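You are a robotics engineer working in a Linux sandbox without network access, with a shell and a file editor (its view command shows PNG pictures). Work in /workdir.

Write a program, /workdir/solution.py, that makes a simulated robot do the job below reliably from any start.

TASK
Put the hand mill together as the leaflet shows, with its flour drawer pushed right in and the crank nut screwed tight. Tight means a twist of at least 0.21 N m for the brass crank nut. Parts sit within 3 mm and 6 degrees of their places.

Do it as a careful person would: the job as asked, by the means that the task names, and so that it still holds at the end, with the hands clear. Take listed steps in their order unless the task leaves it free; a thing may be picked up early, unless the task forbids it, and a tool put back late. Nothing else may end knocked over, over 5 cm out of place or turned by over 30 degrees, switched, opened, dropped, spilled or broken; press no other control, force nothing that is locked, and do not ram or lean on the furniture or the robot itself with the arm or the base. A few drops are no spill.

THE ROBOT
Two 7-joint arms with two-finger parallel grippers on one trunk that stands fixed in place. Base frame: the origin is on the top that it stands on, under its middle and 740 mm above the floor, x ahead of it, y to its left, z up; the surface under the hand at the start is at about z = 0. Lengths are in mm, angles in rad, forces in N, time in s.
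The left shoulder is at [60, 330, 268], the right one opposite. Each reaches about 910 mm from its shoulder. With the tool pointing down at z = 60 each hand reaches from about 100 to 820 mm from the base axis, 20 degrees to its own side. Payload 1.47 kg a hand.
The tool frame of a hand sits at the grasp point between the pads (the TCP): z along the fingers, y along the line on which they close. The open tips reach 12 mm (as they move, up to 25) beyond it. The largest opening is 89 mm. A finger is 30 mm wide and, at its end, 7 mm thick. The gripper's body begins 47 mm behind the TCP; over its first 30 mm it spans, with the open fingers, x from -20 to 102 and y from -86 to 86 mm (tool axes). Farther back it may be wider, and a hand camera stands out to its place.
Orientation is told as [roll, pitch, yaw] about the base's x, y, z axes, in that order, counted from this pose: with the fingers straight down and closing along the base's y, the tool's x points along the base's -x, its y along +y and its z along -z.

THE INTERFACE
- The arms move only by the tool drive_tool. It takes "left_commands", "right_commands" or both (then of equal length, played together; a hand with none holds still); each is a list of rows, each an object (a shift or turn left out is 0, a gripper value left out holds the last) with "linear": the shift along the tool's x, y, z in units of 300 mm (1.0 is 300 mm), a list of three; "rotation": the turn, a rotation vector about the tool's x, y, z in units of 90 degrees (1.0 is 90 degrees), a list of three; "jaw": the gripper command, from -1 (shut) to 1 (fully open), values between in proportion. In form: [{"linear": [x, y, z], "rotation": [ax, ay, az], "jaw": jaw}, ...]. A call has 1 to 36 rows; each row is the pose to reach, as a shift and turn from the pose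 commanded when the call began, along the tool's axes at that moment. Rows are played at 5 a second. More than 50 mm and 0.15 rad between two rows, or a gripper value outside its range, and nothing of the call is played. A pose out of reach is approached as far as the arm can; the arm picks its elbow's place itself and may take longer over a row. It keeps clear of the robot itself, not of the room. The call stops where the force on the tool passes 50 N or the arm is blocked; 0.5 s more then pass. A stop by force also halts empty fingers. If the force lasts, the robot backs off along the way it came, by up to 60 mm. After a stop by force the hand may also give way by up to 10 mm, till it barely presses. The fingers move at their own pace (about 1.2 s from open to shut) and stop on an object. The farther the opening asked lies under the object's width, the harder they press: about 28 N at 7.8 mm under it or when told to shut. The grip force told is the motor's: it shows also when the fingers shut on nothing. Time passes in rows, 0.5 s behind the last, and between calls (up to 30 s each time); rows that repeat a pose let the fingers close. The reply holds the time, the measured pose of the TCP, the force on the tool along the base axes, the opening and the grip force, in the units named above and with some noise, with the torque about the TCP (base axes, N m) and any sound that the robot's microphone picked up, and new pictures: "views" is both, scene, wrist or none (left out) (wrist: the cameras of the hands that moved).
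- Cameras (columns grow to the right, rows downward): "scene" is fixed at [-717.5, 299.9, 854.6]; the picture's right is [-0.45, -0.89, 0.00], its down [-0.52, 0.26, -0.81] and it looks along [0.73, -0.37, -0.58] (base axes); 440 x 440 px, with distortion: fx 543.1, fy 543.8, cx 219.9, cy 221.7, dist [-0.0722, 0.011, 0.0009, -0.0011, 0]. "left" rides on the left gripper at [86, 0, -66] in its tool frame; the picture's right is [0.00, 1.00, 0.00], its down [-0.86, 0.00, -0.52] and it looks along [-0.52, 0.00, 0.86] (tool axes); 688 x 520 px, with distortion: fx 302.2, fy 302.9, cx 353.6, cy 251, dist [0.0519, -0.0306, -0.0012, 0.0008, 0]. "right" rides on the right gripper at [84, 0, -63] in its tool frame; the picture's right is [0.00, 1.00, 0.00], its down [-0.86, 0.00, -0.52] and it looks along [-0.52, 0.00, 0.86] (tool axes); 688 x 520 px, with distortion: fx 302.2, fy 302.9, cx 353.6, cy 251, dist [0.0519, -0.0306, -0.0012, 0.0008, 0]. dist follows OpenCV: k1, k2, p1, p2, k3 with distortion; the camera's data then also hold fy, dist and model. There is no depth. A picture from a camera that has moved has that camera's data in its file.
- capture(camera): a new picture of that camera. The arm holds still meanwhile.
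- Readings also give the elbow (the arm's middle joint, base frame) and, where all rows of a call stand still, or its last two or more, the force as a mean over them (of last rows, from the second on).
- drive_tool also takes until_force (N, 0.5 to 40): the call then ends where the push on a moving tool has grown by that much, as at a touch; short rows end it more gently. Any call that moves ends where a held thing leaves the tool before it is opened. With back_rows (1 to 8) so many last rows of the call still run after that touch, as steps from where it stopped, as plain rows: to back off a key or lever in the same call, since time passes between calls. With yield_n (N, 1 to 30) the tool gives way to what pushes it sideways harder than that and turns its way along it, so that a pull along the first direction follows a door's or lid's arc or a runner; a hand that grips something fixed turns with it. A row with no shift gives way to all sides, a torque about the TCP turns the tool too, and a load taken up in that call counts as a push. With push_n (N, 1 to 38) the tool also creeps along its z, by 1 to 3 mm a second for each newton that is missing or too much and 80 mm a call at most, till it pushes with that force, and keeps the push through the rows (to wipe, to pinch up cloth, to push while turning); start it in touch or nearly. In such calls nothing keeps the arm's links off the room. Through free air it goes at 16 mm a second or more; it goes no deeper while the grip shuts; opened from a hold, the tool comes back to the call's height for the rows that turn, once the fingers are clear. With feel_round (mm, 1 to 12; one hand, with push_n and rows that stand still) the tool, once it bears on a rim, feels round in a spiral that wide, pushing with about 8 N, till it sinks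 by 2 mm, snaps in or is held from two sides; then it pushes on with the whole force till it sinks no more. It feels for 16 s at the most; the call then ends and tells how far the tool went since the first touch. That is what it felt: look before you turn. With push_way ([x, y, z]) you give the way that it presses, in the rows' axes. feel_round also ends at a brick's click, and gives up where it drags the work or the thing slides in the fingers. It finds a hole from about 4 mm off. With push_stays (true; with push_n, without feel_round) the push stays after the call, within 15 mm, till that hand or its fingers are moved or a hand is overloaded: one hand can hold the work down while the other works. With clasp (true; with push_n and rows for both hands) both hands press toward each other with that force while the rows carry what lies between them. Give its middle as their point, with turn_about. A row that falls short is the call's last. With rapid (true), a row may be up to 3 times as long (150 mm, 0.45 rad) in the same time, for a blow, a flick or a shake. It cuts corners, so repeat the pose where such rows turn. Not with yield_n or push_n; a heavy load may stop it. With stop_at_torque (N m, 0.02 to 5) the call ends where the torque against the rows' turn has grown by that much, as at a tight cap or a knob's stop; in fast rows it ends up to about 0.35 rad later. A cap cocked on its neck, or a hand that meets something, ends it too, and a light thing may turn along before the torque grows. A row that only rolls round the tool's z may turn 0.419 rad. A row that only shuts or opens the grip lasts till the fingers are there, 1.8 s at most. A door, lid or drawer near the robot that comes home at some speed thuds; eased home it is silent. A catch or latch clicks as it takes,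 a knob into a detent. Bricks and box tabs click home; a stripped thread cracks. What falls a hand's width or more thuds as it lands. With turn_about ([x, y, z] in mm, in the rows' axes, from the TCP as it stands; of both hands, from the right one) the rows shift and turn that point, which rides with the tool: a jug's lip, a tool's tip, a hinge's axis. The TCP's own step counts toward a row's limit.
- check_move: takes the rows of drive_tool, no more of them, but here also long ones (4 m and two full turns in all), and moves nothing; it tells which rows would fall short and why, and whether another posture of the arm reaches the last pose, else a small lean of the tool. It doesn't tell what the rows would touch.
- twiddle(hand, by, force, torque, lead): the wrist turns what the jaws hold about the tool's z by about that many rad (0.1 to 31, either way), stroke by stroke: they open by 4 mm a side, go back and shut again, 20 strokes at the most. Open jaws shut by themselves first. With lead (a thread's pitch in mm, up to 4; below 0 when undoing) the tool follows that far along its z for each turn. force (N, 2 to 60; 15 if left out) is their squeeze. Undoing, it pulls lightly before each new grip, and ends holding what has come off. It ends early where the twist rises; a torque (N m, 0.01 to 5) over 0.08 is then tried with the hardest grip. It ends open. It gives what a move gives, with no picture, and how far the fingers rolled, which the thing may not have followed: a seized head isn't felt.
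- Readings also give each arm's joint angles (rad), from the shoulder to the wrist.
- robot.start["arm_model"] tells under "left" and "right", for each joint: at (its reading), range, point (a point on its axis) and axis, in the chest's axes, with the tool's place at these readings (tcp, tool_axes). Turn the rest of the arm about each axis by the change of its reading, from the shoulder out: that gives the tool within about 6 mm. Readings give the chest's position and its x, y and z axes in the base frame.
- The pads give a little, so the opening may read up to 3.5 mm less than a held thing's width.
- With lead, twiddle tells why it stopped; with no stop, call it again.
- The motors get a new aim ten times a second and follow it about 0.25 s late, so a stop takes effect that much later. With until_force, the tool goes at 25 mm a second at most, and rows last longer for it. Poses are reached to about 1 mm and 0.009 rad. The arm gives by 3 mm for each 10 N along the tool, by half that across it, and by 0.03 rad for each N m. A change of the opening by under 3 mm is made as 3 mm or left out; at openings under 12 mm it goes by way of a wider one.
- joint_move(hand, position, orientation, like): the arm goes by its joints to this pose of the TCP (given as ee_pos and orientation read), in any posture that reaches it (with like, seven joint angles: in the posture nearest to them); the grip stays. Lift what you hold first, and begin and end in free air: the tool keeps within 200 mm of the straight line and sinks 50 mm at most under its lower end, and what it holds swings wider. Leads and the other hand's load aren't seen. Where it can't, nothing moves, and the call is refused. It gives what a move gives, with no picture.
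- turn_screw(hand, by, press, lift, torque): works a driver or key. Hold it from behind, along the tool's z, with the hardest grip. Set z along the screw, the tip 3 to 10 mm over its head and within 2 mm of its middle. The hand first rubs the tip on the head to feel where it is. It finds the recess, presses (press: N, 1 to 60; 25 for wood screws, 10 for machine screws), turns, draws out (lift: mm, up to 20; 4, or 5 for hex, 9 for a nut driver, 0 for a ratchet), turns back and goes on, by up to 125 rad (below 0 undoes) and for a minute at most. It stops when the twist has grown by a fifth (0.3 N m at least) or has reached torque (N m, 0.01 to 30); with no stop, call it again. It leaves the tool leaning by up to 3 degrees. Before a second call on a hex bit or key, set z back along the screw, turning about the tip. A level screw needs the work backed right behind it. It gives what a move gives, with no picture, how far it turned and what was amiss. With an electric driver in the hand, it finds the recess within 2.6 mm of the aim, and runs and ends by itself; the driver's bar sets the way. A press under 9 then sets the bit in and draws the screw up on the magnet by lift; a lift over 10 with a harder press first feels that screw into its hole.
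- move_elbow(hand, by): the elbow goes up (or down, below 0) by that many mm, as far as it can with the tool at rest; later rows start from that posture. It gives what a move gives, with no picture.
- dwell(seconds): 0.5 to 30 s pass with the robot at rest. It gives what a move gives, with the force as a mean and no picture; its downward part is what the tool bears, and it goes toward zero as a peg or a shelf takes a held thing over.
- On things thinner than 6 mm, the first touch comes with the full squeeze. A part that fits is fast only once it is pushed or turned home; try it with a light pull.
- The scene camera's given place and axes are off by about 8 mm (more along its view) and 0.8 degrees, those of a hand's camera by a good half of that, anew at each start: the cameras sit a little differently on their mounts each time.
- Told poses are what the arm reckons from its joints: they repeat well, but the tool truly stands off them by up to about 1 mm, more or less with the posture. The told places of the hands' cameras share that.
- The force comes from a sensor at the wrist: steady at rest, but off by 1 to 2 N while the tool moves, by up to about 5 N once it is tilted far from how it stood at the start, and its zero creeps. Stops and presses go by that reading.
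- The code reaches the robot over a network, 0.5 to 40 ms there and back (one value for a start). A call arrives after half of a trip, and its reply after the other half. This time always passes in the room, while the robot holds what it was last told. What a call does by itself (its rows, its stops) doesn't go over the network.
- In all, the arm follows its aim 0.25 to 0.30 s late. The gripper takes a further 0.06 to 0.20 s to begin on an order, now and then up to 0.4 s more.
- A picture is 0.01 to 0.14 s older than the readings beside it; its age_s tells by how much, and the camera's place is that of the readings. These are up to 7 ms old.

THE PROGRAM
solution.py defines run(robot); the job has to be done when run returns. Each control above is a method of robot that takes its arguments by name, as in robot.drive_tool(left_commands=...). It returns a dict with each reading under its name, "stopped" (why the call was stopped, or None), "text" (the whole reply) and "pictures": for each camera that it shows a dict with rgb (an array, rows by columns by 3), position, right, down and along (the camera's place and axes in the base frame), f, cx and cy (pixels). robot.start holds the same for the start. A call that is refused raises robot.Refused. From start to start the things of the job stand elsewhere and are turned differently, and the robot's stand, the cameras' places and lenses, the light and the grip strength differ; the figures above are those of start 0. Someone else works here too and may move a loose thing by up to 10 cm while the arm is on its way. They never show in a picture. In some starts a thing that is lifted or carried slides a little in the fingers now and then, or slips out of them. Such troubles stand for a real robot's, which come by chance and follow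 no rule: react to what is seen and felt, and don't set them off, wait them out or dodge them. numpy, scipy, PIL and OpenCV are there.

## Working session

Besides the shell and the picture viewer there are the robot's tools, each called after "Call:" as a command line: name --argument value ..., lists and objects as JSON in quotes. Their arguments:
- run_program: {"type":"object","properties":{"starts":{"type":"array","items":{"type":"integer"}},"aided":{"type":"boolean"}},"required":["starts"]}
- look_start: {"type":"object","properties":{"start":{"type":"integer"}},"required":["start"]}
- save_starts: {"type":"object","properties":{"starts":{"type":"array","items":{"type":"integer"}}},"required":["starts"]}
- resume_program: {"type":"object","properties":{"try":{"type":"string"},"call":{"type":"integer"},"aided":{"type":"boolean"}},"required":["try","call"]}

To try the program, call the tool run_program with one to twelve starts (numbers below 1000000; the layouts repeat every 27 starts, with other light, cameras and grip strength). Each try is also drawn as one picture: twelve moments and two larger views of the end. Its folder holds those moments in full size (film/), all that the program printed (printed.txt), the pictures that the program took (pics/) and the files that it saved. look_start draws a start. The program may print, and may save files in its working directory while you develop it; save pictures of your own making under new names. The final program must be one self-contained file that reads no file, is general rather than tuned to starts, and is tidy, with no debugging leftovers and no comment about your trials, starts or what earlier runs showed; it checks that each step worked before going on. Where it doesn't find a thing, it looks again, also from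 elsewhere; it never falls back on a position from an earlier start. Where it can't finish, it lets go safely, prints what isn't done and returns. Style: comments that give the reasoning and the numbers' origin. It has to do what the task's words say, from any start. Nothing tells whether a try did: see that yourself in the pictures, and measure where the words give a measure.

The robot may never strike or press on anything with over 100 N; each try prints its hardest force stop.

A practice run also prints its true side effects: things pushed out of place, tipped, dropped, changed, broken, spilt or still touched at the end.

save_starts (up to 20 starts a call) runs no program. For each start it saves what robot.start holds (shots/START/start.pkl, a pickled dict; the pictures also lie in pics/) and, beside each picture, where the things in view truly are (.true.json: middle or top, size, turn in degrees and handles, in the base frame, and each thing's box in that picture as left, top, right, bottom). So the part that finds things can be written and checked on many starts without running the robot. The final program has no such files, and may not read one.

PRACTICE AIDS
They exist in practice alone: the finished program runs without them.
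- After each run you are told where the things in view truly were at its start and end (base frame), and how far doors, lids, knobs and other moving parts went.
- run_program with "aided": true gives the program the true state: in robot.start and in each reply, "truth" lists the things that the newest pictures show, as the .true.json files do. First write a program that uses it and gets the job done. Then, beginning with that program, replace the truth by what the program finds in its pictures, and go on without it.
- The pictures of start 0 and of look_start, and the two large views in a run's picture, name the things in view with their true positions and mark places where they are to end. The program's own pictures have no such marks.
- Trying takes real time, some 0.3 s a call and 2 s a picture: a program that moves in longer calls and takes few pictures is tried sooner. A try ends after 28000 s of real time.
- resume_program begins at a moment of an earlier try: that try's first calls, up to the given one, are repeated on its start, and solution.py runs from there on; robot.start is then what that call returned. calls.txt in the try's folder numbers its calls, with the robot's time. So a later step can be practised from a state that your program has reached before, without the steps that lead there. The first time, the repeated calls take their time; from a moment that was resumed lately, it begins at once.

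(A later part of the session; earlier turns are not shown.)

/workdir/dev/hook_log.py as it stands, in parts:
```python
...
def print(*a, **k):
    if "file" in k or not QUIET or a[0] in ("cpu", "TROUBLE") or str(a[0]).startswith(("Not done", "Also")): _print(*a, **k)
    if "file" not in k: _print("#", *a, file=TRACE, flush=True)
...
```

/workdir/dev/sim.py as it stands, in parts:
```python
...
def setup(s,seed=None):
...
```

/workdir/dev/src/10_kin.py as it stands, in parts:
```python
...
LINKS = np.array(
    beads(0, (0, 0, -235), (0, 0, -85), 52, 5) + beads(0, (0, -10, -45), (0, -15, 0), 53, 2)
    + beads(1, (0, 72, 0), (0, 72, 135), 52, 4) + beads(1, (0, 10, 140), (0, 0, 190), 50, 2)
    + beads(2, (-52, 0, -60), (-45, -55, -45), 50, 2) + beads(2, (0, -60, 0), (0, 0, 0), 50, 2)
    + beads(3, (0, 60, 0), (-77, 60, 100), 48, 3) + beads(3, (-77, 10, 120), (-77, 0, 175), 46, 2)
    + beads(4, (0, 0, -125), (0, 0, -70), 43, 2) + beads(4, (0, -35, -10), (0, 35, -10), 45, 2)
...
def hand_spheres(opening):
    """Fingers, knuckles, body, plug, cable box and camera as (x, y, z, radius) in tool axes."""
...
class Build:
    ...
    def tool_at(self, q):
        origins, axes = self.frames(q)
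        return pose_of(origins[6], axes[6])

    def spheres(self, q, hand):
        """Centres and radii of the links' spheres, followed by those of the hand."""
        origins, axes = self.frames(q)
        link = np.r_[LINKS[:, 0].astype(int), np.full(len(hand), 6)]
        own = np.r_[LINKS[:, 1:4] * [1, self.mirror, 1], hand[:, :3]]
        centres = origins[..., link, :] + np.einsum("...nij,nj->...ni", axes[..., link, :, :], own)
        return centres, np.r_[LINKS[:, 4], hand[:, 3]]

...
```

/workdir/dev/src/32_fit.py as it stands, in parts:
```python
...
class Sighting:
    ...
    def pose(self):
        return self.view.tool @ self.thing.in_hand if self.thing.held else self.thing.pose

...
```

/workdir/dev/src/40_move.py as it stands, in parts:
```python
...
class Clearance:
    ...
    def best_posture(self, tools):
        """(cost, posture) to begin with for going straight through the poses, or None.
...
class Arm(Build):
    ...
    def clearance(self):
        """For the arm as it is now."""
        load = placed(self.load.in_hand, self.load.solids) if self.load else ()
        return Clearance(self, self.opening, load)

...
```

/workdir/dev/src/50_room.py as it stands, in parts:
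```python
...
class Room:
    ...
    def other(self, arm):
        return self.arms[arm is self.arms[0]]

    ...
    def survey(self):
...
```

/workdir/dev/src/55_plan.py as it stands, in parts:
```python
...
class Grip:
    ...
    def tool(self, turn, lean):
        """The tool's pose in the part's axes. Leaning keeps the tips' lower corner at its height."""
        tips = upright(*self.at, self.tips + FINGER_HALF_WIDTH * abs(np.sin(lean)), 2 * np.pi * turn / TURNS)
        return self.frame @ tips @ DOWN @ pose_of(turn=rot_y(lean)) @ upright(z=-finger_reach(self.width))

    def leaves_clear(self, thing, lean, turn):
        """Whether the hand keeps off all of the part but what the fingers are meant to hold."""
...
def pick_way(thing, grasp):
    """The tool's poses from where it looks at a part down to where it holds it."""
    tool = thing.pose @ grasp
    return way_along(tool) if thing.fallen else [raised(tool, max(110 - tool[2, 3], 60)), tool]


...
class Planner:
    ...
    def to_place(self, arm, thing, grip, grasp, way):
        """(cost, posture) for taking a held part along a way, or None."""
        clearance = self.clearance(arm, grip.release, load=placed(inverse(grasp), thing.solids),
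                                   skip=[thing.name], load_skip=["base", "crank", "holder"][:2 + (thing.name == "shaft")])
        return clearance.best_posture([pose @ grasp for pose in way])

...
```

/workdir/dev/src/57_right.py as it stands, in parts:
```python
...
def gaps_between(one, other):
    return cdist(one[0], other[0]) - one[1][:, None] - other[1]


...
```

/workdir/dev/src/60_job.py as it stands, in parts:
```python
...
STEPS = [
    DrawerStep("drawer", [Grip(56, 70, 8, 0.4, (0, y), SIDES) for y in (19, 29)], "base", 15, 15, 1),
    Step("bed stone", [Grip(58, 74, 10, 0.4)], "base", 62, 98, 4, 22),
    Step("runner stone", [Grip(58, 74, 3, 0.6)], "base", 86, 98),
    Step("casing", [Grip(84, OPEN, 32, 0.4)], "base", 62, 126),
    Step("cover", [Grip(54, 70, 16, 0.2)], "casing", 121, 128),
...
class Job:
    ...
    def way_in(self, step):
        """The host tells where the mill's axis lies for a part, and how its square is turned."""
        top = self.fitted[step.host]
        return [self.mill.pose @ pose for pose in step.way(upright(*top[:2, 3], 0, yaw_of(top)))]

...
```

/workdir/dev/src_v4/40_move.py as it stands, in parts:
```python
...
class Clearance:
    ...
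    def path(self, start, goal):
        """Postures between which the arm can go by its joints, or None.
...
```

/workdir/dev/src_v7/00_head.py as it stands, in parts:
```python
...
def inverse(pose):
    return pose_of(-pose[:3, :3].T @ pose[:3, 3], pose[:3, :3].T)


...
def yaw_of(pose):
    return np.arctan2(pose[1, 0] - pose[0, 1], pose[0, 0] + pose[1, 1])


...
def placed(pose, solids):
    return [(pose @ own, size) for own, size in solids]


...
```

```bash
cd /workdir/dev; sed -n 400,740p src/60_job.py
```

```text
        self.measure_mill(view)
        thing.pose = upright(*thing.pose[:2, 3], self.mill.pose[2, 3] + step.seat, yaw_of(thing.pose))
        rocks = 0.06 if step.name == "crank" else 1e-3
        deviations = [2, 2, 0.3 if thing is self.shaft else 3, rocks, rocks, 0.1]
        if not self.room.measure([view], thing, [moves(3, 3, step=1)], deviations, least=GLIMPSED):
            raise Trouble(f"the {step.name} is not seen on its seat", thing)
        print(step.name, "sits", six_of(inverse(self.mill.pose) @ thing.pose))

    def fit_drawer(self, arm, step):
        above, on_apron, inside = self.take_aim(arm, step, self.bring_to_mill(arm, step))
        arm.go(above)
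        arm.go(raised(on_apron, 6), 8)
        arm.straight(raised(on_apron, -3), 0.8, until_force=3)
        height = arm.tool[2, 3] + 0.7 - on_apron[2, 3]
        print("apron", height)
        arm.go(raised(on_apron, height))
        if not arm.straight(raised(inside, height), CREEP, until_force=TOUCH):
            arm.go(raised(on_apron, height), 4)
            raise Trouble("the drawer caught on its slot")
        self.let_go(arm, 60)

    def go_to_push(self, drawer):
        """Tells the arm and its way: the fingers' edges push on the drawer's front, beside its knob."""
        start = (inverse(self.mill.pose) @ drawer.pose)[1, 3]
        options = []
        for arm, lean, turn in product(self.room.arms, (0, 0.2, -0.2, 0.4, -0.4), SIDES):
            tool = Grip(36, 36, 16, lean).tool(turn, lean)
            # The front is 8 mm thick and 39 mm high.
            edges = carried(tool, grid_points(np.array([-1, 1]) * FINGER_HALF_WIDTH, np.zeros(1), 0).reshape(-1, 3))
            edges = edges + (finger_reach(36) - np.arange(40))[:, None, None] * tool[:3, 2]
            ahead = edges[edges[..., 2] < 38, 1].max() + 8
            way = [self.mill.pose @ upright(0, y - ahead, z) @ tool
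                   for y, z in ((start - 6, 70), (start - 6, 15), (DrawerStep.HOME[1, 3] - 3, 15))]
            plan = self.planner.clearance(arm, 36, skip=["drawer"]).best_posture(way)
            if plan:
                options.append((plan[0] + 3 * abs(lean) + 0.5 * joint_distance(arm.q, plan[1]), arm, plan[1], way))
        for _, arm, posture, way in sorted(options, key=first):
            self.room.make_way_for(arm)
            arm.grip(36)
            if arm.try_travel(posture):
                return arm, way
        raise Trouble("no hand can push the drawer")

    def push_drawer(self, drawer):
        arm, way = self.go_to_push(drawer)
        before = self.mill.pose
        self.measure_mill(arm.look())
        way = [self.mill.pose @ inverse(before) @ pose for pose in way]
        arm.go(way[0])
        if not arm.straight(way[1], 4, until_force=TOUCH):
            raise Trouble("the fingers met something in front of the drawer", drawer)
        inward = self.mill.pose[:3, 1]
        arm.straight(pose_of(10 * inward) @ way[2], CREEP, until_force=TOUCH)
        beyond = (arm.tool - way[2])[:3, 3] @ inward - 3
        print("pushed", beyond)
        arm.go(pose_of(-6 * inward) @ arm.aim)
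        arm.go(raised(arm.aim, 55))
        view = arm.look()
        self.measure_mill(view)
        home = self.mill.pose @ DrawerStep.HOME
        drawer.pose = home @ upright(y=min(beyond, 0))
        seen = self.room.measure([view], drawer, deviations=[1, 3, 1, 0.005, 0.005, 0.01])
        print("drawer sits", six_of(inverse(self.mill.pose) @ drawer.pose))
        if not (-2 < beyond < 4 or (seen and apart(drawer.pose, home) < 1.5)):
            raise Trouble("the drawer is not right in", None if seen else drawer)
        drawer.pose = home

    # --- The nut -----------------------------------------------------------------------------

    def look_at_nut(self, arm, wrist):
        """Measures nut and crank from above, with the last joint at this angle. Tells how far
        the nut stands over its seat."""
        nut, crank = self.things["nut"], self.things["crank"]
        for other_angle in (0, 1.5, -1.5):
            arm.travel(np.r_[self.over_nut[:6], np.clip(wrist + other_angle, -2.9, 2.9)])
            view = arm.look()
            self.measure_mill(view)
            # The crank may have turned along to anywhere, so it hides nothing as yet.
            crank.pose, yaw = None, yaw_of(crank.pose)
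            found = self.room.measure([view], nut, [moves(z=9, step=0.5)], [3, 3, 3, 0.01, 0.01, 1e-3])
            crank.pose = upright(*nut.pose[:2, 3], self.mill.pose[2, 3] + 228, yaw)
            if found and self.find_crank_turn(view):
                if other_angle:
                    arm.travel(np.r_[self.over_nut[:6], wrist])
                return nut.pose[2, 3] - self.mill.pose[2, 3] - NUT_DOWN
        raise Trouble("the nut and the crank cannot be made out", nut)

    def find_crank_turn(self, view):
        crank = self.things["crank"]
        before, options = crank.pose, []
        for turned in equal_turns(12):
            crank.pose = before @ turned
            sighting, poses = self.room.sighting(view, crank), crank.pose @ moves(yaw=0.27, turn=0.0175)
            if len(sighting.edges):
                options += zip(sighting.strength(poses) / len(sighting.edges) ** 0.5, poses)
        crank.pose = max(options, key=first, default=(0, before))[1]
        return self.room.measure([view], crank, deviations=[1, 1, 1, 0.04, 0.04, 0.1])

    def on_nut(self, arm):
        """Lowers the open fingers round the nut."""
        x, y, z = self.things["nut"].pose[:3, 3]
        tool = upright(x, y, z, yaw_of(arm.aim @ DOWN)) @ ON_NUT.tool(0, 0)
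        arm.go(raised(tool, 22), 10)
        if not arm.straight(tool, 3, until_force=TOUCH):
            raise Trouble("the fingers met something beside the nut")

    def off_nut(self, arm):
        arm.grip(ON_NUT.opening)
        arm.go(raised(arm.aim, 45), 12)

    def spin_nut(self, arm, to_go):
        """Once the nut is down, it only takes the crank round with it, which does no harm."""
        angle = 2 * np.pi * (to_go / PITCH + 0.7)
        for _ in range(4):
            reply = arm.call("twiddle", arm.aim, hand=arm.name, by=min(angle, 31), torque=0.15, lead=PITCH)
            arm.aim = arm.tool
            angle -= reply["fingers rolled"]
            if reply["stopped"] or angle < 1:
                break
        self.things["nut"].pose = upright(*arm.tool[:2, 3], self.mill.pose[2, 3] + NUT_DOWN)
        self.off_nut(arm)

    def turn_nut(self, arm, by, per_row, torque):
        """One clockwise stroke; tells whether the twist rose to the torque."""
        self.on_nut(arm)
        arm.grip(0)
        if abs(arm.opening - ON_NUT.width) > 3.5:
            raise Trouble("the fingers did not close on the nut")
        angles = np.linspace(0, by, int(by / per_row) + 2)[1:]
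        reply = arm.play([arm.aim @ upright(yaw=angle) for angle in angles], stop_at_torque=torque)
        self.off_nut(arm)
        return "torque" in (reply["stopped"] or "")

    def run_nut_down(self, arm):
        for _ in range(4):
            to_go = self.look_at_nut(arm, 0)
            print("to go", to_go)
            if to_go < 1.5:
                return
            self.on_nut(arm)
            self.spin_nut(arm, to_go)
        raise Trouble("the nut does not run down its thread")

    def turn_crank_to(self, arm, yaw, within):
        """By the nut, and clockwise only, which cannot loosen it."""
        for _ in range(6):
            by = (yaw_of(self.things["crank"].pose) - yaw + within) % (2 * np.pi) - within
            print("crank to turn", by)
            if by < within:
                return
            by = min(by - 0.01, 3.3)
            self.look_at_nut(arm, -by / 2)
            self.turn_nut(arm, by, 0.12, 0.2)
            self.look_at_nut(arm, by / 2)
        raise Trouble("the crank does not turn")

    def tighten(self, arm, stop):
        """Crank, shaft and runner turn at 0.07 N m, so the other hand has to stop the crank."""
        helper = self.room.other(arm)
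        _, posture, way, bearing = stop
        self.turn_crank_to(arm, bearing + 0.75, 0.2)
        helper.grip(0)
        helper.travel(posture)
        try:
            helper.go(way[1], 8)
            for torque in (0.3, 0.3, 0.3, 0.24, 0.24):
                # The stop pushes the crank sideways; the pads take that best when they face that way.
                facing = arm.q[6] + yaw_of(arm.tool @ DOWN) - bearing - 0.4
                self.look_at_nut(arm, wrap(facing + 0.5, np.pi) - 0.5)
                if self.turn_nut(arm, 1.2, 0.035, torque):
                    return
            raise Trouble("the nut is down, but could not be tightened")
        finally:
            helper.go(way[0], 12)
            helper.travel(helper.home)
            self.room.last_arm = arm

    def plan_screwing(self):
        """(arm, its posture over the nut, the other hand's plan for stopping the crank)"""
        axis, options = upright(*self.things["crank"].pose[:3, 3]), []
        for arm in self.room.arms:
            x, y, _ = axis[:3, 3] - arm.shoulder
            tool = axis @ upright(z=57, yaw=np.arctan2(y, x) + np.pi) @ ON_NUT.tool(0, 0)
            postures = arm.postures(tool)
            cost = arm.strain(postures) + [0.5 * joint_distance(np.r_[arm.q[:6], q[6]], q) for q in postures]
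            for k in np.argsort(cost)[:60:4]:
                stop = self.can_screw(arm, postures[k]) and self.planner.crank_stop(self.room.other(arm), axis, turning(postures[k]))
                if stop:
                    options.append((cost[k] + stop[0], arm, postures[k], stop))
                    break
        if not options:
            raise Trouble("the hands cannot both get at the crank")
        return min(options, key=first)[1:]

    def finish_nut(self):
        arm, self.over_nut, stop = self.plan_screwing()
        self.room.make_way_for(arm)
        arm.hold = ON_NUT
        arm.grip(ON_NUT.opening)
        self.run_nut_down(arm)
        self.tighten(arm, stop)
        self.look_at_nut(arm, arm.q[6])
        self.turn_crank_to(arm, yaw_of(self.mill.pose), 0.05)

    # --- When things go wrong ----------------------------------------------------------------

    def find_perched(self, thing, step, views):
        """Looks for a part over its seat, and straight under where it was last known to be."""
        last, options = thing.pose, [(0, None)]
        perches = [last] + [self.way_in(step)[-1]] * (thing.name == step.name)
        perches += [self.things["holder"].pose @ IN_HOLDER] * (thing is self.shaft)
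        for perch in perches:
            for z in np.arange(perch[2, 3] - 10 if perch is last else perch[2, 3], max(last[2, 3], perch[2, 3]) + 10, 10):
                thing.pose = upright(*perch[:2, 3], z, yaw_of(last))
                searches = [moves(4, 4, 6, step=2)] + [moves(yaw=0.8)] * bool(thing.symmetry)
                share = z > 5 and self.room.measure(views, thing, searches, PERCHED, least=0.6)
                options.append((share, thing.pose))
        share, pose = max(options, key=first)
        thing.pose = pose if share else last
        return share and not thing.on_table

    def recover(self, step, lost):
        """Backs off, and finds out anew where the lost things are, and all that is near the hand."""
        room, arm = self.room, self.room.last_arm
        if not arm.load and arm.hold:
            arm.grip(max(arm.opening, arm.hold.release))
        arm.rise(150)
        views = room.look_round(arm)
        lost = [thing for thing in room.standing() if thing in lost]
        # What rests on the mill or in the holder goes where that goes.
        riders = [thing for thing in room.standing(lost) if not (thing.on_table or thing.fallen)]
        hosts = [self.things["holder"] if self.is_in_holder(thing) else self.mill for thing in riders]
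        places = [inverse(host.pose) @ thing.pose for thing, host in zip(riders, hosts)]
        missing = [thing for thing in room.standing(riders + lost)
                   if apart(thing.pose, arm.tool) < 400 and room.sightings(views, thing) and not room.check(views, thing)]
        for thing in lost:
            if thing.on_table or thing.fallen or not self.find_perched(thing, step, views):
                thing.fallen = thing.name in UNDERSIDES and not thing.on_table
                missing.insert(0, thing)
        room.find(missing, views, [thing.pose[:2, 3] for thing in missing[:2]])
        for thing, host, place in zip(riders, hosts, places):
            thing.pose = host.pose @ place
        for arm in room.arms:
            if arm.load and arm.load is not self.shaft and self.mill not in lost:
                # Another grasp may do better.
                self.put_down(arm, self.spots_for(arm.load))

    def give_up(self, left, trouble):
        print(f"Not done: {', '.join(step.name for step in left)} ({trouble}).")
        for arm in self.room.arms:
            try:
                if arm.load:
                    self.put_down(arm, self.spots_for(arm.load))
                arm.rise(150)
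            except Trouble as further:
                print(f"Also, {further}.")

    # --- The whole ---------------------------------------------------------------------------

    def fetch(self, step):
        """Gets the step's part into a hand, or does something else that is needed for that."""
        thing = self.things[step.name]
        for arm in self.room.arms:
            if arm.load:
                self.put_down(arm, self.spots_for(arm.load))
        plan = self.plan(step)
        move = (not plan or plan.cost > 2 * EASY) and self.prepare(step, plan)
        print("plan", step.name, plan and (round(plan.cost, 1), plan.arm.name, round(tilt_of(plan.grasp), 2), plan.posture), move and move[0].name)
        if move:
            moved, plan, spot = move
            if self.pick(moved, plan):
                self.put_down(plan.arm, [spot] + self.spots_for(moved))
        elif plan:
            self.pick(thing, plan)
        else:
            raise Trouble(f"no hand can get at the {step.name}")

    def advance(self, step):
        """Does what comes next for a step; tells whether the step is then done."""
        thing = self.things[step.name]
        arm = self.room.holder_of(thing)
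        if arm and arm.hold in step.grips:
            thing.fallen = False
            (self.fit_drawer if step.name == "drawer" else self.fit_part)(arm, step)
        elif arm and thing.fallen and not can_stand_up(thing, arm.hold, inverse(thing.in_hand)):
            self.hand_over(arm, step)
        elif arm:
            self.put_down(arm, self.spots_for(thing))
        elif not step.is_on(inverse(self.mill.pose) @ thing.pose):
            self.fetch(step)
        else:
            if step.name == "drawer":
                self.push_drawer(thing)
            elif step.name == "nut":
                self.finish_nut()
            if step.name not in ("crank", "nut"):
                self.take_in(thing)
            return True
        return False

    def persist(self, step):
        """A step takes three rounds if all goes well."""
        troubles, fresh = [], []
        self.planner.failed.clear()
        for _ in range(40):
            try:
                if fresh:
                    self.recover(step, [trouble.lost for trouble in fresh])
                    fresh.clear()
                if self.advance(step):
                    return
            except Trouble as trouble:
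                print("TROUBLE", step.name, trouble)
                troubles.append(str(trouble))
                fresh.append(trouble)
                if troubles.count(str(trouble)) > 4:
                    raise
        raise Trouble(f"there was no getting on with the {step.name}")

    def run(self):
        left = list(STEPS)
        try:
            self.room.survey()
            while left:
                self.persist(left[0])
                left.pop(0)
        except Trouble as trouble:
            self.give_up(left, trouble)
        for arm in self.room.arms:
            arm.try_travel(arm.home)


def run(robot):
    Job(robot).run()
```

```bash
cd /workdir/dev; cat sim.py; cat sim2.py; cat hook_log.py; cat hook_drop.py
```

```text
"""Offline run of the whole job with perfect sight and a kinematic robot: tests the planning only."""
from data import *
import common, traceback
G=common.__dict__
QUIET=True
_p=print
def pr(*a,**k):
    if not QUIET or a[0]=='TROUBLE' or str(a[0]).startswith(('Not','Also')): _p('   ',*a,**k)
G['print']=pr
SURVEYS={0:'019:0',1:'019:1',3:'019:3',4:'019:4',6:'019:6',8:'019:8',11:'019:11',12:'019:12',15:'019:15',2:'012:2',5:'012:5',7:'018:7',9:'012:9',10:'014:10',13:'018:13',16:'014:16',14:'020:14'}
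try: SURVEYS.update(eval(open('/workdir/dev/surveys.txt').read()))
except FileNotFoundError: pass
def table_of(s):
    f=f'/tmp/table{s}.npy'
    if os.path.exists(f): return np.load(f)
    if s not in SURVEYS: return None
    es=[x for x in load(SURVEYS[s]) if x['where']=='look_round'][:8]; t=seen_table([view(e,es[-1]['mount']*0) for e in es]); np.save(f,t); return t
class Fake:
    class Refused(Exception): pass
    def __init__(s,start):
        s.start=start; s.B={n:Build(n,start) for n in('left','right')}; s.n=0
        s.q={n:np.array(start[n+'_joint angles'])*s.B[n].signs for n in s.B}; s.w={n:88.8 for n in s.B}; s.carried=[]
    def reply(s,**k):
        r={'stopped':None}; s.n+=1
        for n,b in s.B.items():
            t=b.tool_at(s.q[n]); r.update({n+'_ee_pos':t[:3,3],n+'_orientation':Rotation.from_matrix((t@DOWN)[:3,:3]).as_euler('xyz'),n+'_joint angles':s.q[n]*b.signs,n+'_grip_width':s.w[n],n+'_contact_force':[0,0,0],n+'_moment':[0,0,0]})
        r.update(k); return r
    def joint_move(s,hand,position,orientation,like):
        s.q[hand]=np.array(like)*s.B[hand].signs; a=s.arm(hand)
        if a.load: s.carried.append((a.load.name,(s.B[hand].tool_at(s.q[hand])@a.load.in_hand)[:3,3]))
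        return s.reply()
    def arm(s,n): return [a for a in s.job.room.arms if a.name==n][0]
    def ik(s,n,goal):
        b=s.B[n]; q=s.q[n].copy()
        for _ in range(12):
            t=b.tool_at(q); e=six_of(inverse(t)@goal)*[1,1,1,200,200,200]
            if np.abs(e).max()<0.01: break
            J=np.array([six_of(inverse(t)@b.tool_at(q+1e-5*d))*[1,1,1,200,200,200]/1e-5 for d in np.eye(7)]).T
            W=np.diag(np.clip(b.room_to_limits(q)/0.15,0.02,1))
            q=np.clip(q+W@J.T@np.linalg.solve(J@W@J.T+np.eye(6),e),b.low,b.high)
        s.q[n]=q
    def drive_tool(s,**k):
        n='left' if 'left_commands' in k else 'right'; a=s.arm(n); rows=k[n+'_commands']; aim=a.aim; who=sys._getframe(3).f_code.co_name
        for row in rows:
            s.ik(n,aim@small_move(np.r_[np.array(row['linear'])*300,np.array(row['rotation'])*np.pi/2]))
            if 'jaw' in row: s.w[n]=(row['jaw']+1)/2*OPEN if row['jaw']>-1 or sys._getframe(4).f_code.co_name=='tighten' else a.hold.width
        if 'stop_at_torque' in k:
            c=s.job.things['crank']
            if k['stop_at_torque']>0.21: return s.reply(stopped='torque')
            c.pose=c.pose@upright(yaw=-np.linalg.norm(rows[-1]['rotation'])*np.pi/2)
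        return s.reply()
    def twiddle(s,hand,by,**k): return s.reply(**{'fingers rolled':by})
def truth_poses(s):
    TP=true_poses(list(truth_of(s).values()))
    if s in SURVEYS: TP={**true_poses(list([x for x in load(SURVEYS[s]) if x['where']=='look_round'][7]['all_truth'].values())),**TP}
    if 'holder' not in TP and 'shaft' in TP: TP['holder']=raised(TP['shaft'],-8)
    return TP
def setup(s,seed=None):
    st=pickle.load(open(f'/workdir/shots/{s}/start.pkl','rb')); rb=Fake(st); TP=truth_poses(s); tab=table_of(s)
    G['seen_table']=_seen
    if tab is None: tab=np.array([p[:2,3]+d for p in TP.values() for d in ((80,0),(-80,0),(0,80),(0,-80))])
    job=rb.job=Job(rb); room=job.room; first_table=room.table
    G['seen_table']=lambda v: np.r_[first_table,tab]
    def find(things,views,near=(),toppled=False):
        for t in things:
            if t.pose is None and t.name in TP: t.pose=TP[t.name]
    room.find=find; room.calibrate=lambda r:None; room.guesses=lambda *a:[]; room.chart=lambda *a:None
    room.measure=lambda *a,**k:1.0; room.sightings=lambda *a:[]
    job.find_crank_turn=lambda v:1
    return job,rb,TP
_seen=seen_table
G['calibrate_by_fingers']=lambda v:None
Arm.look=lambda self:FakeRoom()
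if __name__=='__main__':
    args=[a for a in sys.argv[1:] if a!='-v']; QUIET='-v' not in sys.argv
    for a in args:
        s,_,seed=a.partition('.'); s=int(s); t=time.time(); job,rb,TP=setup(s)
        if len(TP)<11: _p(s,'truth lacks',set(mill_things())-set(TP))
        if seed:
            rng=np.random.default_rng(int(seed)); persist=job.persist
            def persist2(step):
                th=job.things[step.name]
                if step.name!='shaft':
                    for _ in range(50):
                        p=upright(*rng.normal(0,55,2))@th.pose@upright(yaw=rng.uniform(-.5,.5)); pts=carried(p,outline_points(th.solids)); e=job.room.table_edges
                        feet=[drum(70,0,100,*a.shoulder[:2]) for a in job.room.arms]
                        if Solids(MAST+feet+job.room.standing_solids([th])).distance(pts).min()>10 and (pts[:,:2]@e[:,:2].T+e[:,2]).max()<0: th.pose=p; break
                persist(step)
            job.persist=persist2
        try: job.run()
        except Exception: traceback.print_exc()
        _p(a,'calls',rb.n,round(time.time()-t),'s',flush=True)
"""Offline: every part topples once, at a random place on its way; tests the planning of the righting."""
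import sim; from sim import *
def rest(th,rng):
    P=outline_points(th.solids,48); c=th.grains(2)[0].mean(0); h=lambda d:((P-c)@d.T).max(0)
    while True:
        d=rng.normal(size=3); d/=np.linalg.norm(d)
        for s in np.geomspace(0.1,0.002,120):
            D=np.r_[[d],d+rng.normal(0,s,(20,3))]; D/=np.linalg.norm(D,axis=1,keepdims=True); d=D[h(D).argmin()]
        if d[2]>-0.99 and not (th.name=='shaft' and abs(d[2])>0.5): break
    R=rot_z(rng.uniform(0,7))@Rotation.align_vectors([[0,0,-1]],[d])[0].as_matrix()
    return pose_of(-R@c+[0,0,h(d[None])[0]],R)
def topple(job,th,rng):
    a=th.pose[:2,3]; b=job.mill.pose[:2,3]; r=rest(th,rng); e=job.room.table_edges
    feet=[drum(60,0,100,*x.shoulder[:2]) for x in job.room.arms]; S=Solids(MAST+feet+job.room.standing_solids([th]))
    for _ in range(500):
        p=upright(*(a+rng.random()*(b-a)+rng.normal(0,50,2)))@r; pts=carried(p,np.r_[outline_points(th.solids),th.grains(6)[0]])
        if S.distance(pts).min()>1 and (pts[:,:2]@e[:,:2].T+e[:,2]).max()<0: th.pose=p; th.fallen=True; return S.distance(pts).min()
if __name__=='__main__':
    only=[a for a in sys.argv[1:] if not a[0].isdigit()]
    for a in [a for a in sys.argv[1:] if a[0].isdigit()]:
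        s,_,seed=a.partition('.'); job,rb,TP=setup(int(s)); rng=np.random.default_rng([int(s),int(seed or 0)]); job.room.survey(); out=[]
        for step in STEPS:
            th=job.things[step.name]; t=time.time(); note=[]; own=th.pose
            gap=topple(job,th,rng)
            if only and step.name.split()[0] not in only: th.pose=own; th.fallen=False
            tilt=round(np.degrees(np.arccos(np.clip(th.pose[2,2],-1,1)))); at=th.pose[:2,3].round()
            for f in ('pick','hand_over','put_down'):
                def w(*x,f=f): note.append(f[0:2]+('*' if f=='pick' and x[0] is not th else '')); return getattr(Job,f)(job,*x)
                setattr(job,f,w)
            G['print']=lambda *x,**k: note.append('['+str(x[-1])+']') if x[0]=='TROUBLE' else None
            try: job.persist(step)
            except Trouble as x:
                print('  FAIL',a,step.name,tilt,at,'gap',round(gap),x,len(note),flush=True); note=[]
                for arm in job.room.arms:
                    if arm.load: arm.unload()
                th.pose=own; th.fallen=False; job.persist(step); note=['FAIL']
            out.append(f"{step.name[:3]}{tilt}:{','.join(dict.fromkeys(note) if len(note)>8 else note)}({time.time()-t:.0f})")
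        print(a,' '.join(out),flush=True)


# ======================= dev hooks (not in the final program) =======================
import pickle as _pickle, sys as _sys, time as _time, traceback as _tb
np.set_printoptions(suppress=True, precision=2, linewidth=160)
LOG = []
TRUTH = {}
class _Robot:
    def __init__(self, robot):
        self._r = robot; self.start = robot.start; self.Refused = robot.Refused; self.n = 0; self.pics = 0
        self._note(robot.start)
    def _note(self, reply):
        for t in reply.get("truth") or []: TRUTH[t["name"]] = t
    def __getattr__(self, name):
        def f(**k):
            self.n += 1
            try:
                r = getattr(self._r, name)(**k)
            except self.Refused as e:
                print(f"  [{self.n}] {name} REFUSED {e}"); raise
            self._note(r)
            self.last = r
            return r
        return f
TRACE = open("trace.txt", "w")
_call = Arm.call
def _call2(self, control, aim, **k):
    try:
        return _call(self, control, aim, **k)
    finally:
        r = self.robot.last
        opts = {a: b for a, b in k.items() if not a.endswith("commands") and a not in ("hand", "position", "orientation", "like")}
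        rows = k.get(self.name + "_commands", [])
        off = six_of(inverse(aim) @ self.tool)
        known = ("text", "truth", "pictures", "arm_model", "t", "stopped")
        extra = {a: b for a, b in r.items() if not a.startswith(("left_", "right_", "chest", "stopped ", "left joints", "right joints")) and a not in known}
        stop = (r.get("stopped") or "").replace("the force on the tool changed by as much as was asked; the commanded pose now lies on the row's line, as far along as the tool got", "touch")
        fr = _sys._getframe(1); chain = []
        while fr and len(chain) < 4 and fr.f_code.co_name != "run":
            chain.append(fr.f_code.co_name); fr = fr.f_back
        print(self.robot.n, f"t={r.get('t')}", self.name[0], "<".join(chain), len(rows), opts or "", "aim", aim[:3, 3].round(1), "off", off[:3].round(1), (off[3:] * 1000).round(), "F", self.force, "M", self.moment, "w", self.opening, stop, extra or "", file=TRACE, flush=True)
        if "push_n" in k or control == "twiddle": print("   TEXT", " | ".join(l for l in r["text"].splitlines() if not l.startswith(("left_", "right_", "chest", "truth")))[:900], file=TRACE, flush=True)
Arm.call = _call2
_print = print
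def print(*a, **k):
    if "file" in k or not QUIET or a[0] in ("cpu", "TROUBLE") or str(a[0]).startswith(("Not done", "Also")): _print(*a, **k)
    if "file" not in k: _print("#", *a, file=TRACE, flush=True)
QUIET = True
_look = Arm.look
def _look2(self):
    r = self.robot.capture(camera=self.name); pic = r["pictures"][self.name]
    self.robot.pics += 1
    fr = _sys._getframe(1)
    LOG.append(dict(call=self.robot.n, arm=self.name, where=fr.f_code.co_name, line=fr.f_lineno, pic={k: v for k, v in pic.items() if k != "rgb"}, png=cv2.imencode(".png", np.asarray(pic["rgb"], np.uint8))[1] if SAVE_PICS else None,
                    truth=r.get("truth"), all_truth=dict(TRUTH), q={a.name: a.q for a in self.room.arms}, opening={a.name: a.opening for a in self.room.arms}, tool=self.tool, camera=self.camera,
                    mount=self.mount.copy(), poses={n: t.pose for n, t in self.room.things.items()}, load=self.load and (self.load.name, self.load.in_hand)))
    return self.view_of(pic)
Arm.look = _look2
SAVE_PICS = False
_measure = Room.measure
def _measure2(self, views, thing, *a, **k):
    before = thing.pose, thing.in_hand
    share = _measure(self, views, thing, *a, **k)
    who = _sys._getframe(1).f_code.co_name
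    if who not in ("locate", "find_perched", "locate_fallen"):
        d = six_of(thing.in_hand @ inverse(before[1]) if thing.held else inverse(before[0]) @ thing.pose)
        print("  m", who, thing.name, round(float(share), 2), d[:3].round(1), d[3:].round(2))
    return share
Room.measure = _measure2
def _truth_err(thing):
    t = [t for t in TRUTH.values() if TRUE_NAMES.get(t["name"], ("",))[0] == thing.name]
    if not t or thing.pose is None: return None
    c = carried(thing.pose, -np.array(TRUE_NAMES[t[0]["name"]][1], float))
    return f"""err {(c - t[0]["centre"]).round()} tilt {round(np.degrees(np.arccos(np.clip(thing.pose[2, 2], -1, 1))))}/{t[0]["tilt"]}"""
_find = Room.find
def _find2(self, things, *a, **k):
    try: return _find(self, things, *a, **k)
    finally:
        for th in things: print("  found", th.name, None if th.pose is None else th.pose[:3, 3].round(), _truth_err(th))
Room.find = _find2
_recover = Job.recover
def _recover2(self, step, lost):
    try: return _recover(self, step, lost)
    finally:
        for th in set(lost) - {None}: print("TROUBLE", "-> ", th.name, None if th.pose is None else th.pose[:3, 3].round(), _truth_err(th), "call", self.room.robot.n)
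Job.recover = _recover2
TRUE_NAMES={'hand mill base':('base',(0,20,-49)),'flour drawer':('drawer',(0,-20,-20)),'grey bed stone':('bed stone',(0,0,-12)),'beige runner stone':('runner stone',(0,0,-20)),
 'stone casing':('casing',(0,0,-33)),'mill cover':('cover',(0,0,-13.5)),'blue hopper':('hopper',(0,0,-30)),'drive shaft':('shaft',(0,0,-72)),'mill crank':('crank',(-4.5,0,-23)),
 'brass crank nut':('nut',(0,0,-8.5)),'mill leaflet':('leaflet',(0,0,-132.5)),'shaft holder':('holder',(0,0,-20))}
def true_poses(truth):
    out={}
    for t in truth:
        if t['name'] in TRUE_NAMES:
            n,o=TRUE_NAMES[t['name']]
            p=upright(*t['centre'],np.radians(t['yaw']))@upright(*o)
            if abs(p[2,3])<1.1: p[2,3]=0
            out[n]=p
    return out
_run = run
def run(robot):
    t = _time.process_time()
    rb = _Robot(robot)
    try:
        _run(rb)
    except Exception:
        _tb.print_exc(file=TRACE); _print(_tb.format_exc().splitlines()[-1])
    finally:
        _pickle.dump(LOG, open("log.pkl", "wb"))
        print("cpu", round(_time.process_time() - t), "calls", rb.n, "pics", rb.pics, "MB", __import__("resource").getrusage(0).ru_maxrss // 1000)

PRESENT = True
def _present(job, arm):
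    room = job.room; other = room.other(arm); th = arm.load; sgn = -arm.mirror
    mid = np.array([0, 0, th.height / 2])
    for x, z, yaw in product((380, 300, 450), (400, 450), (0, 0.4, -0.4)):
        # the holder points across to the other arm, camera up
        d = np.array([np.sin(yaw), -sgn * np.cos(yaw), 0.0]) * 1
        d[1] = -np.sign(arm.shoulder[1]) * abs(d[1])
        R = np.array([[0, 0, 1.0], np.cross(d, [0, 0, 1.0]), d]).T
        P = np.array([x, 0, z]); tool = pose_of(P - R @ carried(th.in_hand, mid), R)
        plan = arm.clearance().best_posture([tool])
        if plan and arm.try_travel(plan[1]): break
    else:
        print("TROUBLE", "no presentation"); return
    job.measure_held(arm, arm.look())
    side = np.cross(d, [0, 0, 1.0]); side *= np.sign(side[0])
    for u in (d + [0, 0, 0.25], d + [0, 0, 1.0], d - 0.9 * side + [0, 0, 0.3], 0.3 * d - 0.5 * side + [0, 0, 1.0]):
        u = u / np.linalg.norm(u); best = None
        for roll in np.arange(8) * np.pi / 4:
            a = np.cross(u, [1, 0.1, 0]); a /= np.linalg.norm(a)
            cam = pose_of(P + u * (190 + th.height / 2), np.array([a, np.cross(-u, a), -u]).T @ rot_z(roll))
            plan = other.clearance().best_posture([cam @ inverse(other.camera)])
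            if plan:
                c = plan[0] + 0.5 * joint_distance(other.q, plan[1])
                if not best or c < best[0]: best = (c, plan[1])
        if best and other.try_travel(best[1]):
            other.look(); LOG[-1]["where"] = "present"; LOG[-1]["shown"] = (th.name, arm.tool @ th.in_hand)
    other.travel(other.home)

def run(robot):
    rb = _Robot(robot); job = Job(rb); room = job.room
    rng = np.random.default_rng(int(abs(robot.start["left_ee_pos"][0] * 1000 + robot.start["pictures"]["left"]["rgb"].sum())))
    try:
        room.survey()
        for k in rng.permutation(9):
            step = STEPS[k]; th = job.things[step.name]
            try:
                way = [job.mill.pose @ p for p in step.way(np.eye(4))]
                for _ in range(3):
                    plan = job.planner.carry(th, step.grips, [raised(th.pose, 100)], step.turns)
                    if not plan or job.pick(th, plan): break
                if not th.held: print("TROUBLE", "skip", th.name); continue
                arm = plan.arm
                mid = np.array([0, 0, th.height / 2]); cl = arm.clearance(); here = room.place_of(th)
                for _ in range(400):
                    P = np.r_[here[:2] + rng.normal(0, 90, 2), rng.uniform(70, 160)]
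                    if not 200 < P[0] < 560 or abs(P[1]) > 400: continue
                    R = rot_z(rng.uniform(0, 7)) @ rot_y(rng.uniform(1.0, 2.0)) @ rot_z(rng.uniform(0, 7)) @ DOWN[:3, :3]
                    p = cl.best_posture([pose_of(P - R @ carried(th.in_hand, mid), R)])
                    if p and p[0] < 3 and arm.try_travel(p[1]): break
                at = room.place_of(th); arm.unload(); arm.grip(OPEN); arm.straight(arm.aim @ upright(z=-60)); rb.dwell(seconds=3)
                TRUTH.pop([n for n, v in TRUE_NAMES.items() if v[0] == th.name][0], None)
                th.pose = None; arm.rise(200); room.go_to_lookout(arm, at[:2]); n0 = len(LOG); room.look_round(arm)
                t = [t for n, t in TRUTH.items() if TRUE_NAMES.get(n, ("",))[0] == th.name]
                for e in LOG[n0:]: e["dropped"] = th.name
                if t:
                    room.unknown = room.unknown + [drum(max(t[0]["size"]) / 2, 0, t[0]["foot_top_z"][1], *t[0]["centre"][:2])]
                    n0 = len(LOG); room.go_to_lookout(arm, t[0]["centre"][:2], t[0]["centre"][2] + 140); room.look_round(arm)
                    for e in LOG[n0:]: e["close"] = th.name
                    t = [t for n, t in TRUTH.items() if TRUE_NAMES.get(n, ("",))[0] == th.name]
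                print("TROUBLE", th.name, "from", at.round(), "->", t and (t[0]["centre"], t[0]["tilt"], t[0]["foot_top_z"]))
            except Trouble as e:
                print("TROUBLE", step.name, e)
                a = room.last_arm
                if a.load: a.unload()
                a.grip(OPEN); a.rise(200)
    except Exception:
        _tb.print_exc(file=TRACE); _print(_tb.format_exc().splitlines()[-1])
    finally:
        _pickle.dump(LOG, open("log.pkl", "wb"))
```

```bash
cd /workdir/dev; export OMP_NUM_THREADS=1 OPENBLAS_NUM_THREADS=1; (timeout 560 python3 sim.py 0 1 2 3 4 5 6 7 8 9 10 11 12 13 > /tmp/sa.txt 2>&1 &) ; timeout 560 python3 sim.py 14 15 16 17 18 19 20 21 22 23 24 25 26 > /tmp/sb.txt 2>&1; sleep 15; cat /tmp/sa.txt /tmp/sb.txt | paste -sd' ' | fold -w 200
```

```text
0 calls 245 24 s 1 calls 265 14 s 2 calls 233 16 s 3 calls 265 13 s 4 calls 259 19 s 5 calls 251 18 s 6 calls 248 18 s 7 calls 297 16 s 8 calls 241 9 s 9 calls 245 12 s 10 calls 248 16 s 11 calls 281 
24 s 12 calls 290 19 s 13 calls 308 25 s 14 calls 263 31 s     TROUBLE drawer no hand can get at the drawer     TROUBLE drawer no hand can get at the drawer     TROUBLE drawer no hand can get at the d
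rawer     TROUBLE drawer no hand can get at the drawer     TROUBLE drawer no hand can get at the drawer     Not done: drawer, bed stone, runner stone, casing, cover, hopper, shaft, crank, nut (no hand
 can get at the drawer). 15 calls 35 72 s 16 calls 267 10 s     TROUBLE drawer no hand can get at the drawer     TROUBLE drawer no hand can get at the drawer     TROUBLE drawer no hand can get at the 
drawer     TROUBLE drawer no hand can get at the drawer     TROUBLE drawer no hand can get at the drawer     Not done: drawer, bed stone, runner stone, casing, cover, hopper, shaft, crank, nut (no han
d can get at the drawer). 17 calls 33 73 s 18 calls 259 13 s Traceback (most recent call last):   File "/workdir/dev/sim.py", line 90, in <module>     try: job.run()          ~~~~~~~^^   File "<string
>", line 2731, in run   File "<string>", line 2716, in persist   File "<string>", line 2696, in advance   File "<string>", line 2673, in fetch   File "<string>", line 2149, in prepare TypeError: 'None
Type' object is not subscriptable 19 calls 9 0 s 20 calls 237 13 s     TROUBLE crank the left arm could not follow its way 21 calls 308 17 s 22 calls 263 11 s 23 calls 262 12 s 24 calls 253 18 s 25 ca
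lls 260 20 s 26 calls 240 10 s
```

```bash
cd /workdir/dev; export OMP_NUM_THREADS=1 OPENBLAS_NUM_THREADS=1; cat > /tmp/t15.py <<'E'
import sys; sys.path.insert(0,'/workdir/dev')
import sim; from sim import *
for s in (15,17):
    job,rb,TP=setup(s); job.room.survey(); step=STEPS[0]; th=job.things['drawer']
    print(s,'drawer',th.pose[:3,3].round(),round(np.degrees(yaw_of(th.pose))),'base',job.mill.pose[:3,3].round(),round(np.degrees(yaw_of(job.mill.pose))), [ (a.name,a.tool_at(a.home)[:3,3].round(),a.home.round(2)) for a in job.room.arms])
    way=job.way_in(step)
    for arm in job.room.arms:
        for grip in step.grips:
            for lean in (0,.2,-.2,.4,-.4):
                for turn in grip.turns:
                    g=grip.tool(turn,lean)
                    pk=job.planner.clearance(arm,grip.opening,skip=['drawer']).best_posture(pick_way(th,g))
                    pl=job.planner.to_place(arm,th,grip,g,way)
                    if pk or pl: print(arm.name,grip.at,lean,turn,grip.leaves_clear(th,lean,turn),pk and round(pk[0],1),pl and round(pl[0],1))
    print({n:t.pose[:2,3].round().tolist() for n,t in job.things.items() if t.pose is not None})
E
python3 /tmp/t15.py; diff src_v7/40_move.py src/40_move.py | head -60
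```

```text
15 drawer [ 198. -115.    0.] -49 base [ 309. -263.    0.] -62 [('right', array([-127., -552.,  335.]), array([-2.27, -0.64,  0.  ,  2.3 ,  0.  ,  1.49,  0.  ])), ('left', array([-127.,  552.,  335.]), array([ 2.27, -0.64,  0.  ,  2.3 ,  0.  ,  1.49,  0.  ]))]
right (0, 19) 0 4 True 1.6 None
right (0, 19) 0 12 True 1.5 None
right (0, 19) 0.2 4 True 1.0 None
right (0, 19) 0.2 12 False 2.7 None
right (0, 19) -0.2 4 False 2.7 None
right (0, 19) -0.2 12 True 0.4 None
right (0, 19) 0.4 4 True 1.2 None
right (0, 19) 0.4 12 False 5.6 None
right (0, 19) -0.4 4 False 5.1 None
right (0, 19) -0.4 12 True 0.8 None
right (0, 29) 0 4 True 1.5 None
right (0, 29) 0 12 True 1.2 None
right (0, 29) 0.2 4 True 1.0 None
right (0, 29) 0.2 12 True 2.3 None
right (0, 29) -0.2 4 True 2.4 None
right (0, 29) -0.2 12 True 0.3 None
right (0, 29) 0.4 4 True 1.2 None
right (0, 29) 0.4 12 True 5.3 None
right (0, 29) -0.4 4 True 5.0 None
right (0, 29) -0.4 12 True 1.9 None
left (0, 19) 0 4 True 0.5 None
left (0, 19) 0 12 True 0.5 None
left (0, 19) 0.2 4 True 0.4 None
left (0, 19) -0.2 12 True 0.4 None
left (0, 19) 0.4 4 True 0.5 None
left (0, 19) -0.4 12 True 0.5 None
left (0, 29) 0 4 True 0.4 None
left (0, 29) 0 12 True 0.5 None
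left (0, 29) 0.2 4 True 0.4 None
left (0, 29) 0.2 12 True 0.6 None
left (0, 29) -0.2 4 True 0.5 None
left (0, 29) -0.2 12 True 0.4 None
left (0, 29) 0.4 4 True 0.5 None
left (0, 29) -0.4 12 True 1.9 None
{'base': [309.0, -263.0], 'drawer': [198.0, -115.0], 'bed stone': [528.0, -288.0], 'runner stone': [433.0, -410.0], 'casing': [360.0, 35.0], 'cover': [141.0, -37.0], 'hopper': [589.0, -187.0], 'holder': [693.0, -387.0], 'shaft': [693.0, -387.0], 'crank': [241.0, 143.0], 'nut': [511.0, -381.0], 'leaflet': [625.0, 39.0]}
17 drawer [183. -91.   0.] -96 base [ 282. -236.    0.] -46 [('right', array([-126., -552.,  335.]), array([-2.27, -0.64,  0.  ,  2.3 ,  0.  ,  1.48,  0.  ])), ('left', array([-126.,  552.,  335.]), array([ 2.27, -0.64,  0.  ,  2.3 ,  0.  ,  1.48,  0.  ]))]
right (0, 19) 0 4 True 1.4 None
right (0, 19) 0 12 True 1.4 None
right (0, 19) 0.2 4 True 0.7 None
right (0, 19) 0.2 12 False 1.6 None
right (0, 19) -0.2 4 False 1.6 None
right (0, 19) -0.2 12 True 0.6 None
right (0, 19) 0.4 4 True 0.6 None
right (0, 19) 0.4 12 False 1.7 None
right (0, 19) -0.4 4 False 1.6 None
right (0, 19) -0.4 12 True 0.4 None
right (0, 29) 0 4 True 1.3 None
right (0, 29) 0 12 True 1.2 None
right (0, 29) 0.2 4 True 0.7 None
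right (0, 29) 0.2 12 True 1.6 None
right (0, 29) -0.2 4 True 1.5 None
right (0, 29) -0.2 12 True 0.5 None
right (0, 29) 0.4 4 True 0.9 None
right (0, 29) 0.4 12 True 1.6 None
right (0, 29) -0.4 4 True 1.6 None
right (0, 29) -0.4 12 True 0.8 None
left (0, 19) 0 4 True 0.4 None
left (0, 19) 0 12 True 0.3 None
left (0, 19) 0.2 4 True 0.4 None
left (0, 19) 0.2 12 False 0.4 None
left (0, 19) -0.2 4 False 0.4 None
left (0, 19) -0.2 12 True 0.3 None
left (0, 19) 0.4 4 True 0.4 None
left (0, 19) 0.4 12 False 0.5 None
left (0, 19) -0.4 4 False 0.4 None
left (0, 19) -0.4 12 True 0.3 None
left (0, 29) 0 4 True 0.4 None
left (0, 29) 0 12 True 0.3 None
left (0, 29) 0.2 4 True 0.4 None
left (0, 29) 0.2 12 True 0.4 None
left (0, 29) -0.2 4 True 0.4 None
left (0, 29) -0.2 12 True 0.3 None
left (0, 29) 0.4 4 True 0.4 None
left (0, 29) 0.4 12 True 0.5 None
left (0, 29) -0.4 4 True 0.4 None
left (0, 29) -0.4 12 True 0.3 None
{'base': [282.0, -236.0], 'drawer': [183.0, -91.0], 'bed stone': [591.0, -158.0], 'runner stone': [424.0, -361.0], 'casing': [372.0, -9.0], 'cover': [155.0, 36.0], 'hopper': [430.0, -166.0], 'holder': [675.0, -360.0], 'shaft': [675.0, -360.0], 'crank': [343.0, 183.0], 'nut': [577.0, -262.0], 'leaflet': [654.0, 12.0]}
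50,51c50,51
<             if name not in skip and thing.pose is not None and not thing.held:
<                 solids += placed(thing.pose, thing.solids)
---
>             if name not in skip and thing.pose is not None and thing is not arm.load:
>                 solids += placed(room.pose_now(thing), thing.solids)
60c60,61
<         self.other_radius = np.resize(radii, len(self.other))
---
>         # The robot itself stops the arms when their links' spheres are still 20 mm apart.
>         self.other_radius = np.resize(radii + 14 * (radii > 40), len(self.other))
240,242c241,245
<         if self.load and ("held thing left" in (reply["stopped"] or "") or self.opening < self.hold.width - 6):
<             thing = self.unload()
<             raise Trouble(f"the {thing.name} slipped out of the fingers", thing)
---
>         told = "held thing left" in (reply["stopped"] or "")
>         for arm in self.room.arms:
>             if arm.load and (told or arm.opening < arm.hold.width - 6):
>                 thing = arm.unload()
>                 raise Trouble(f"the {thing.name} slipped out of the fingers", thing)
243a247,250
> 
>     def pads(self):
>         """The middle of the pads' hold, in the held thing's axes."""
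>         return inverse(self.load.in_hand) @ upright(z=finger_reach(self.hold.width) - 6)
```

```bash
cd /workdir/dev; export OMP_NUM_THREADS=1 OPENBLAS_NUM_THREADS=1; cat > /tmp/t15.py <<'E'
import sys; sys.path.insert(0,'/workdir/dev')
import sim; from sim import *
for s in (15,17):
    job,rb,TP=setup(s); job.room.survey(); step=STEPS[0]; th=job.things['drawer']
    way=job.way_in(step)
    for arm in job.room.arms:
        for grip in step.grips:
            for lean in (0,.2,-.2,.4,-.4):
                for turn in grip.turns:
                    g=grip.tool(turn,lean)
                    if not grip.leaves_clear(th,lean,turn): continue
                    out=[]
                    for less in (0,4,8,14,24):
                        cl=job.planner.clearance(arm,grip.release,load=placed(inverse(g),th.solids),skip=['drawer'],load_skip=['base','crank'])
                        cl.other_radius=cl.other_radius-less*(cl.other_radius>40)
                        pl=cl.best_posture([p@g for p in way]); out.append(pl and round(pl[0],1))
                    if any(out):
                        q=pl[1]; c,r=arm.spheres(q,cl.hand); o=job.room.other(arm); c2,r2=o.spheres(o.home,hand_spheres(88))
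                        gp=gaps_between((c,r),(c2,r2)); i,j=np.unravel_index(gp.argmin(),gp.shape)
                        print(s,arm.name,grip.at,lean,turn,out,round(gp.min()),i,len(LINKS),j,r[i],r2[j])
E
python3 /tmp/t15.py
```

```text
(no output)
```

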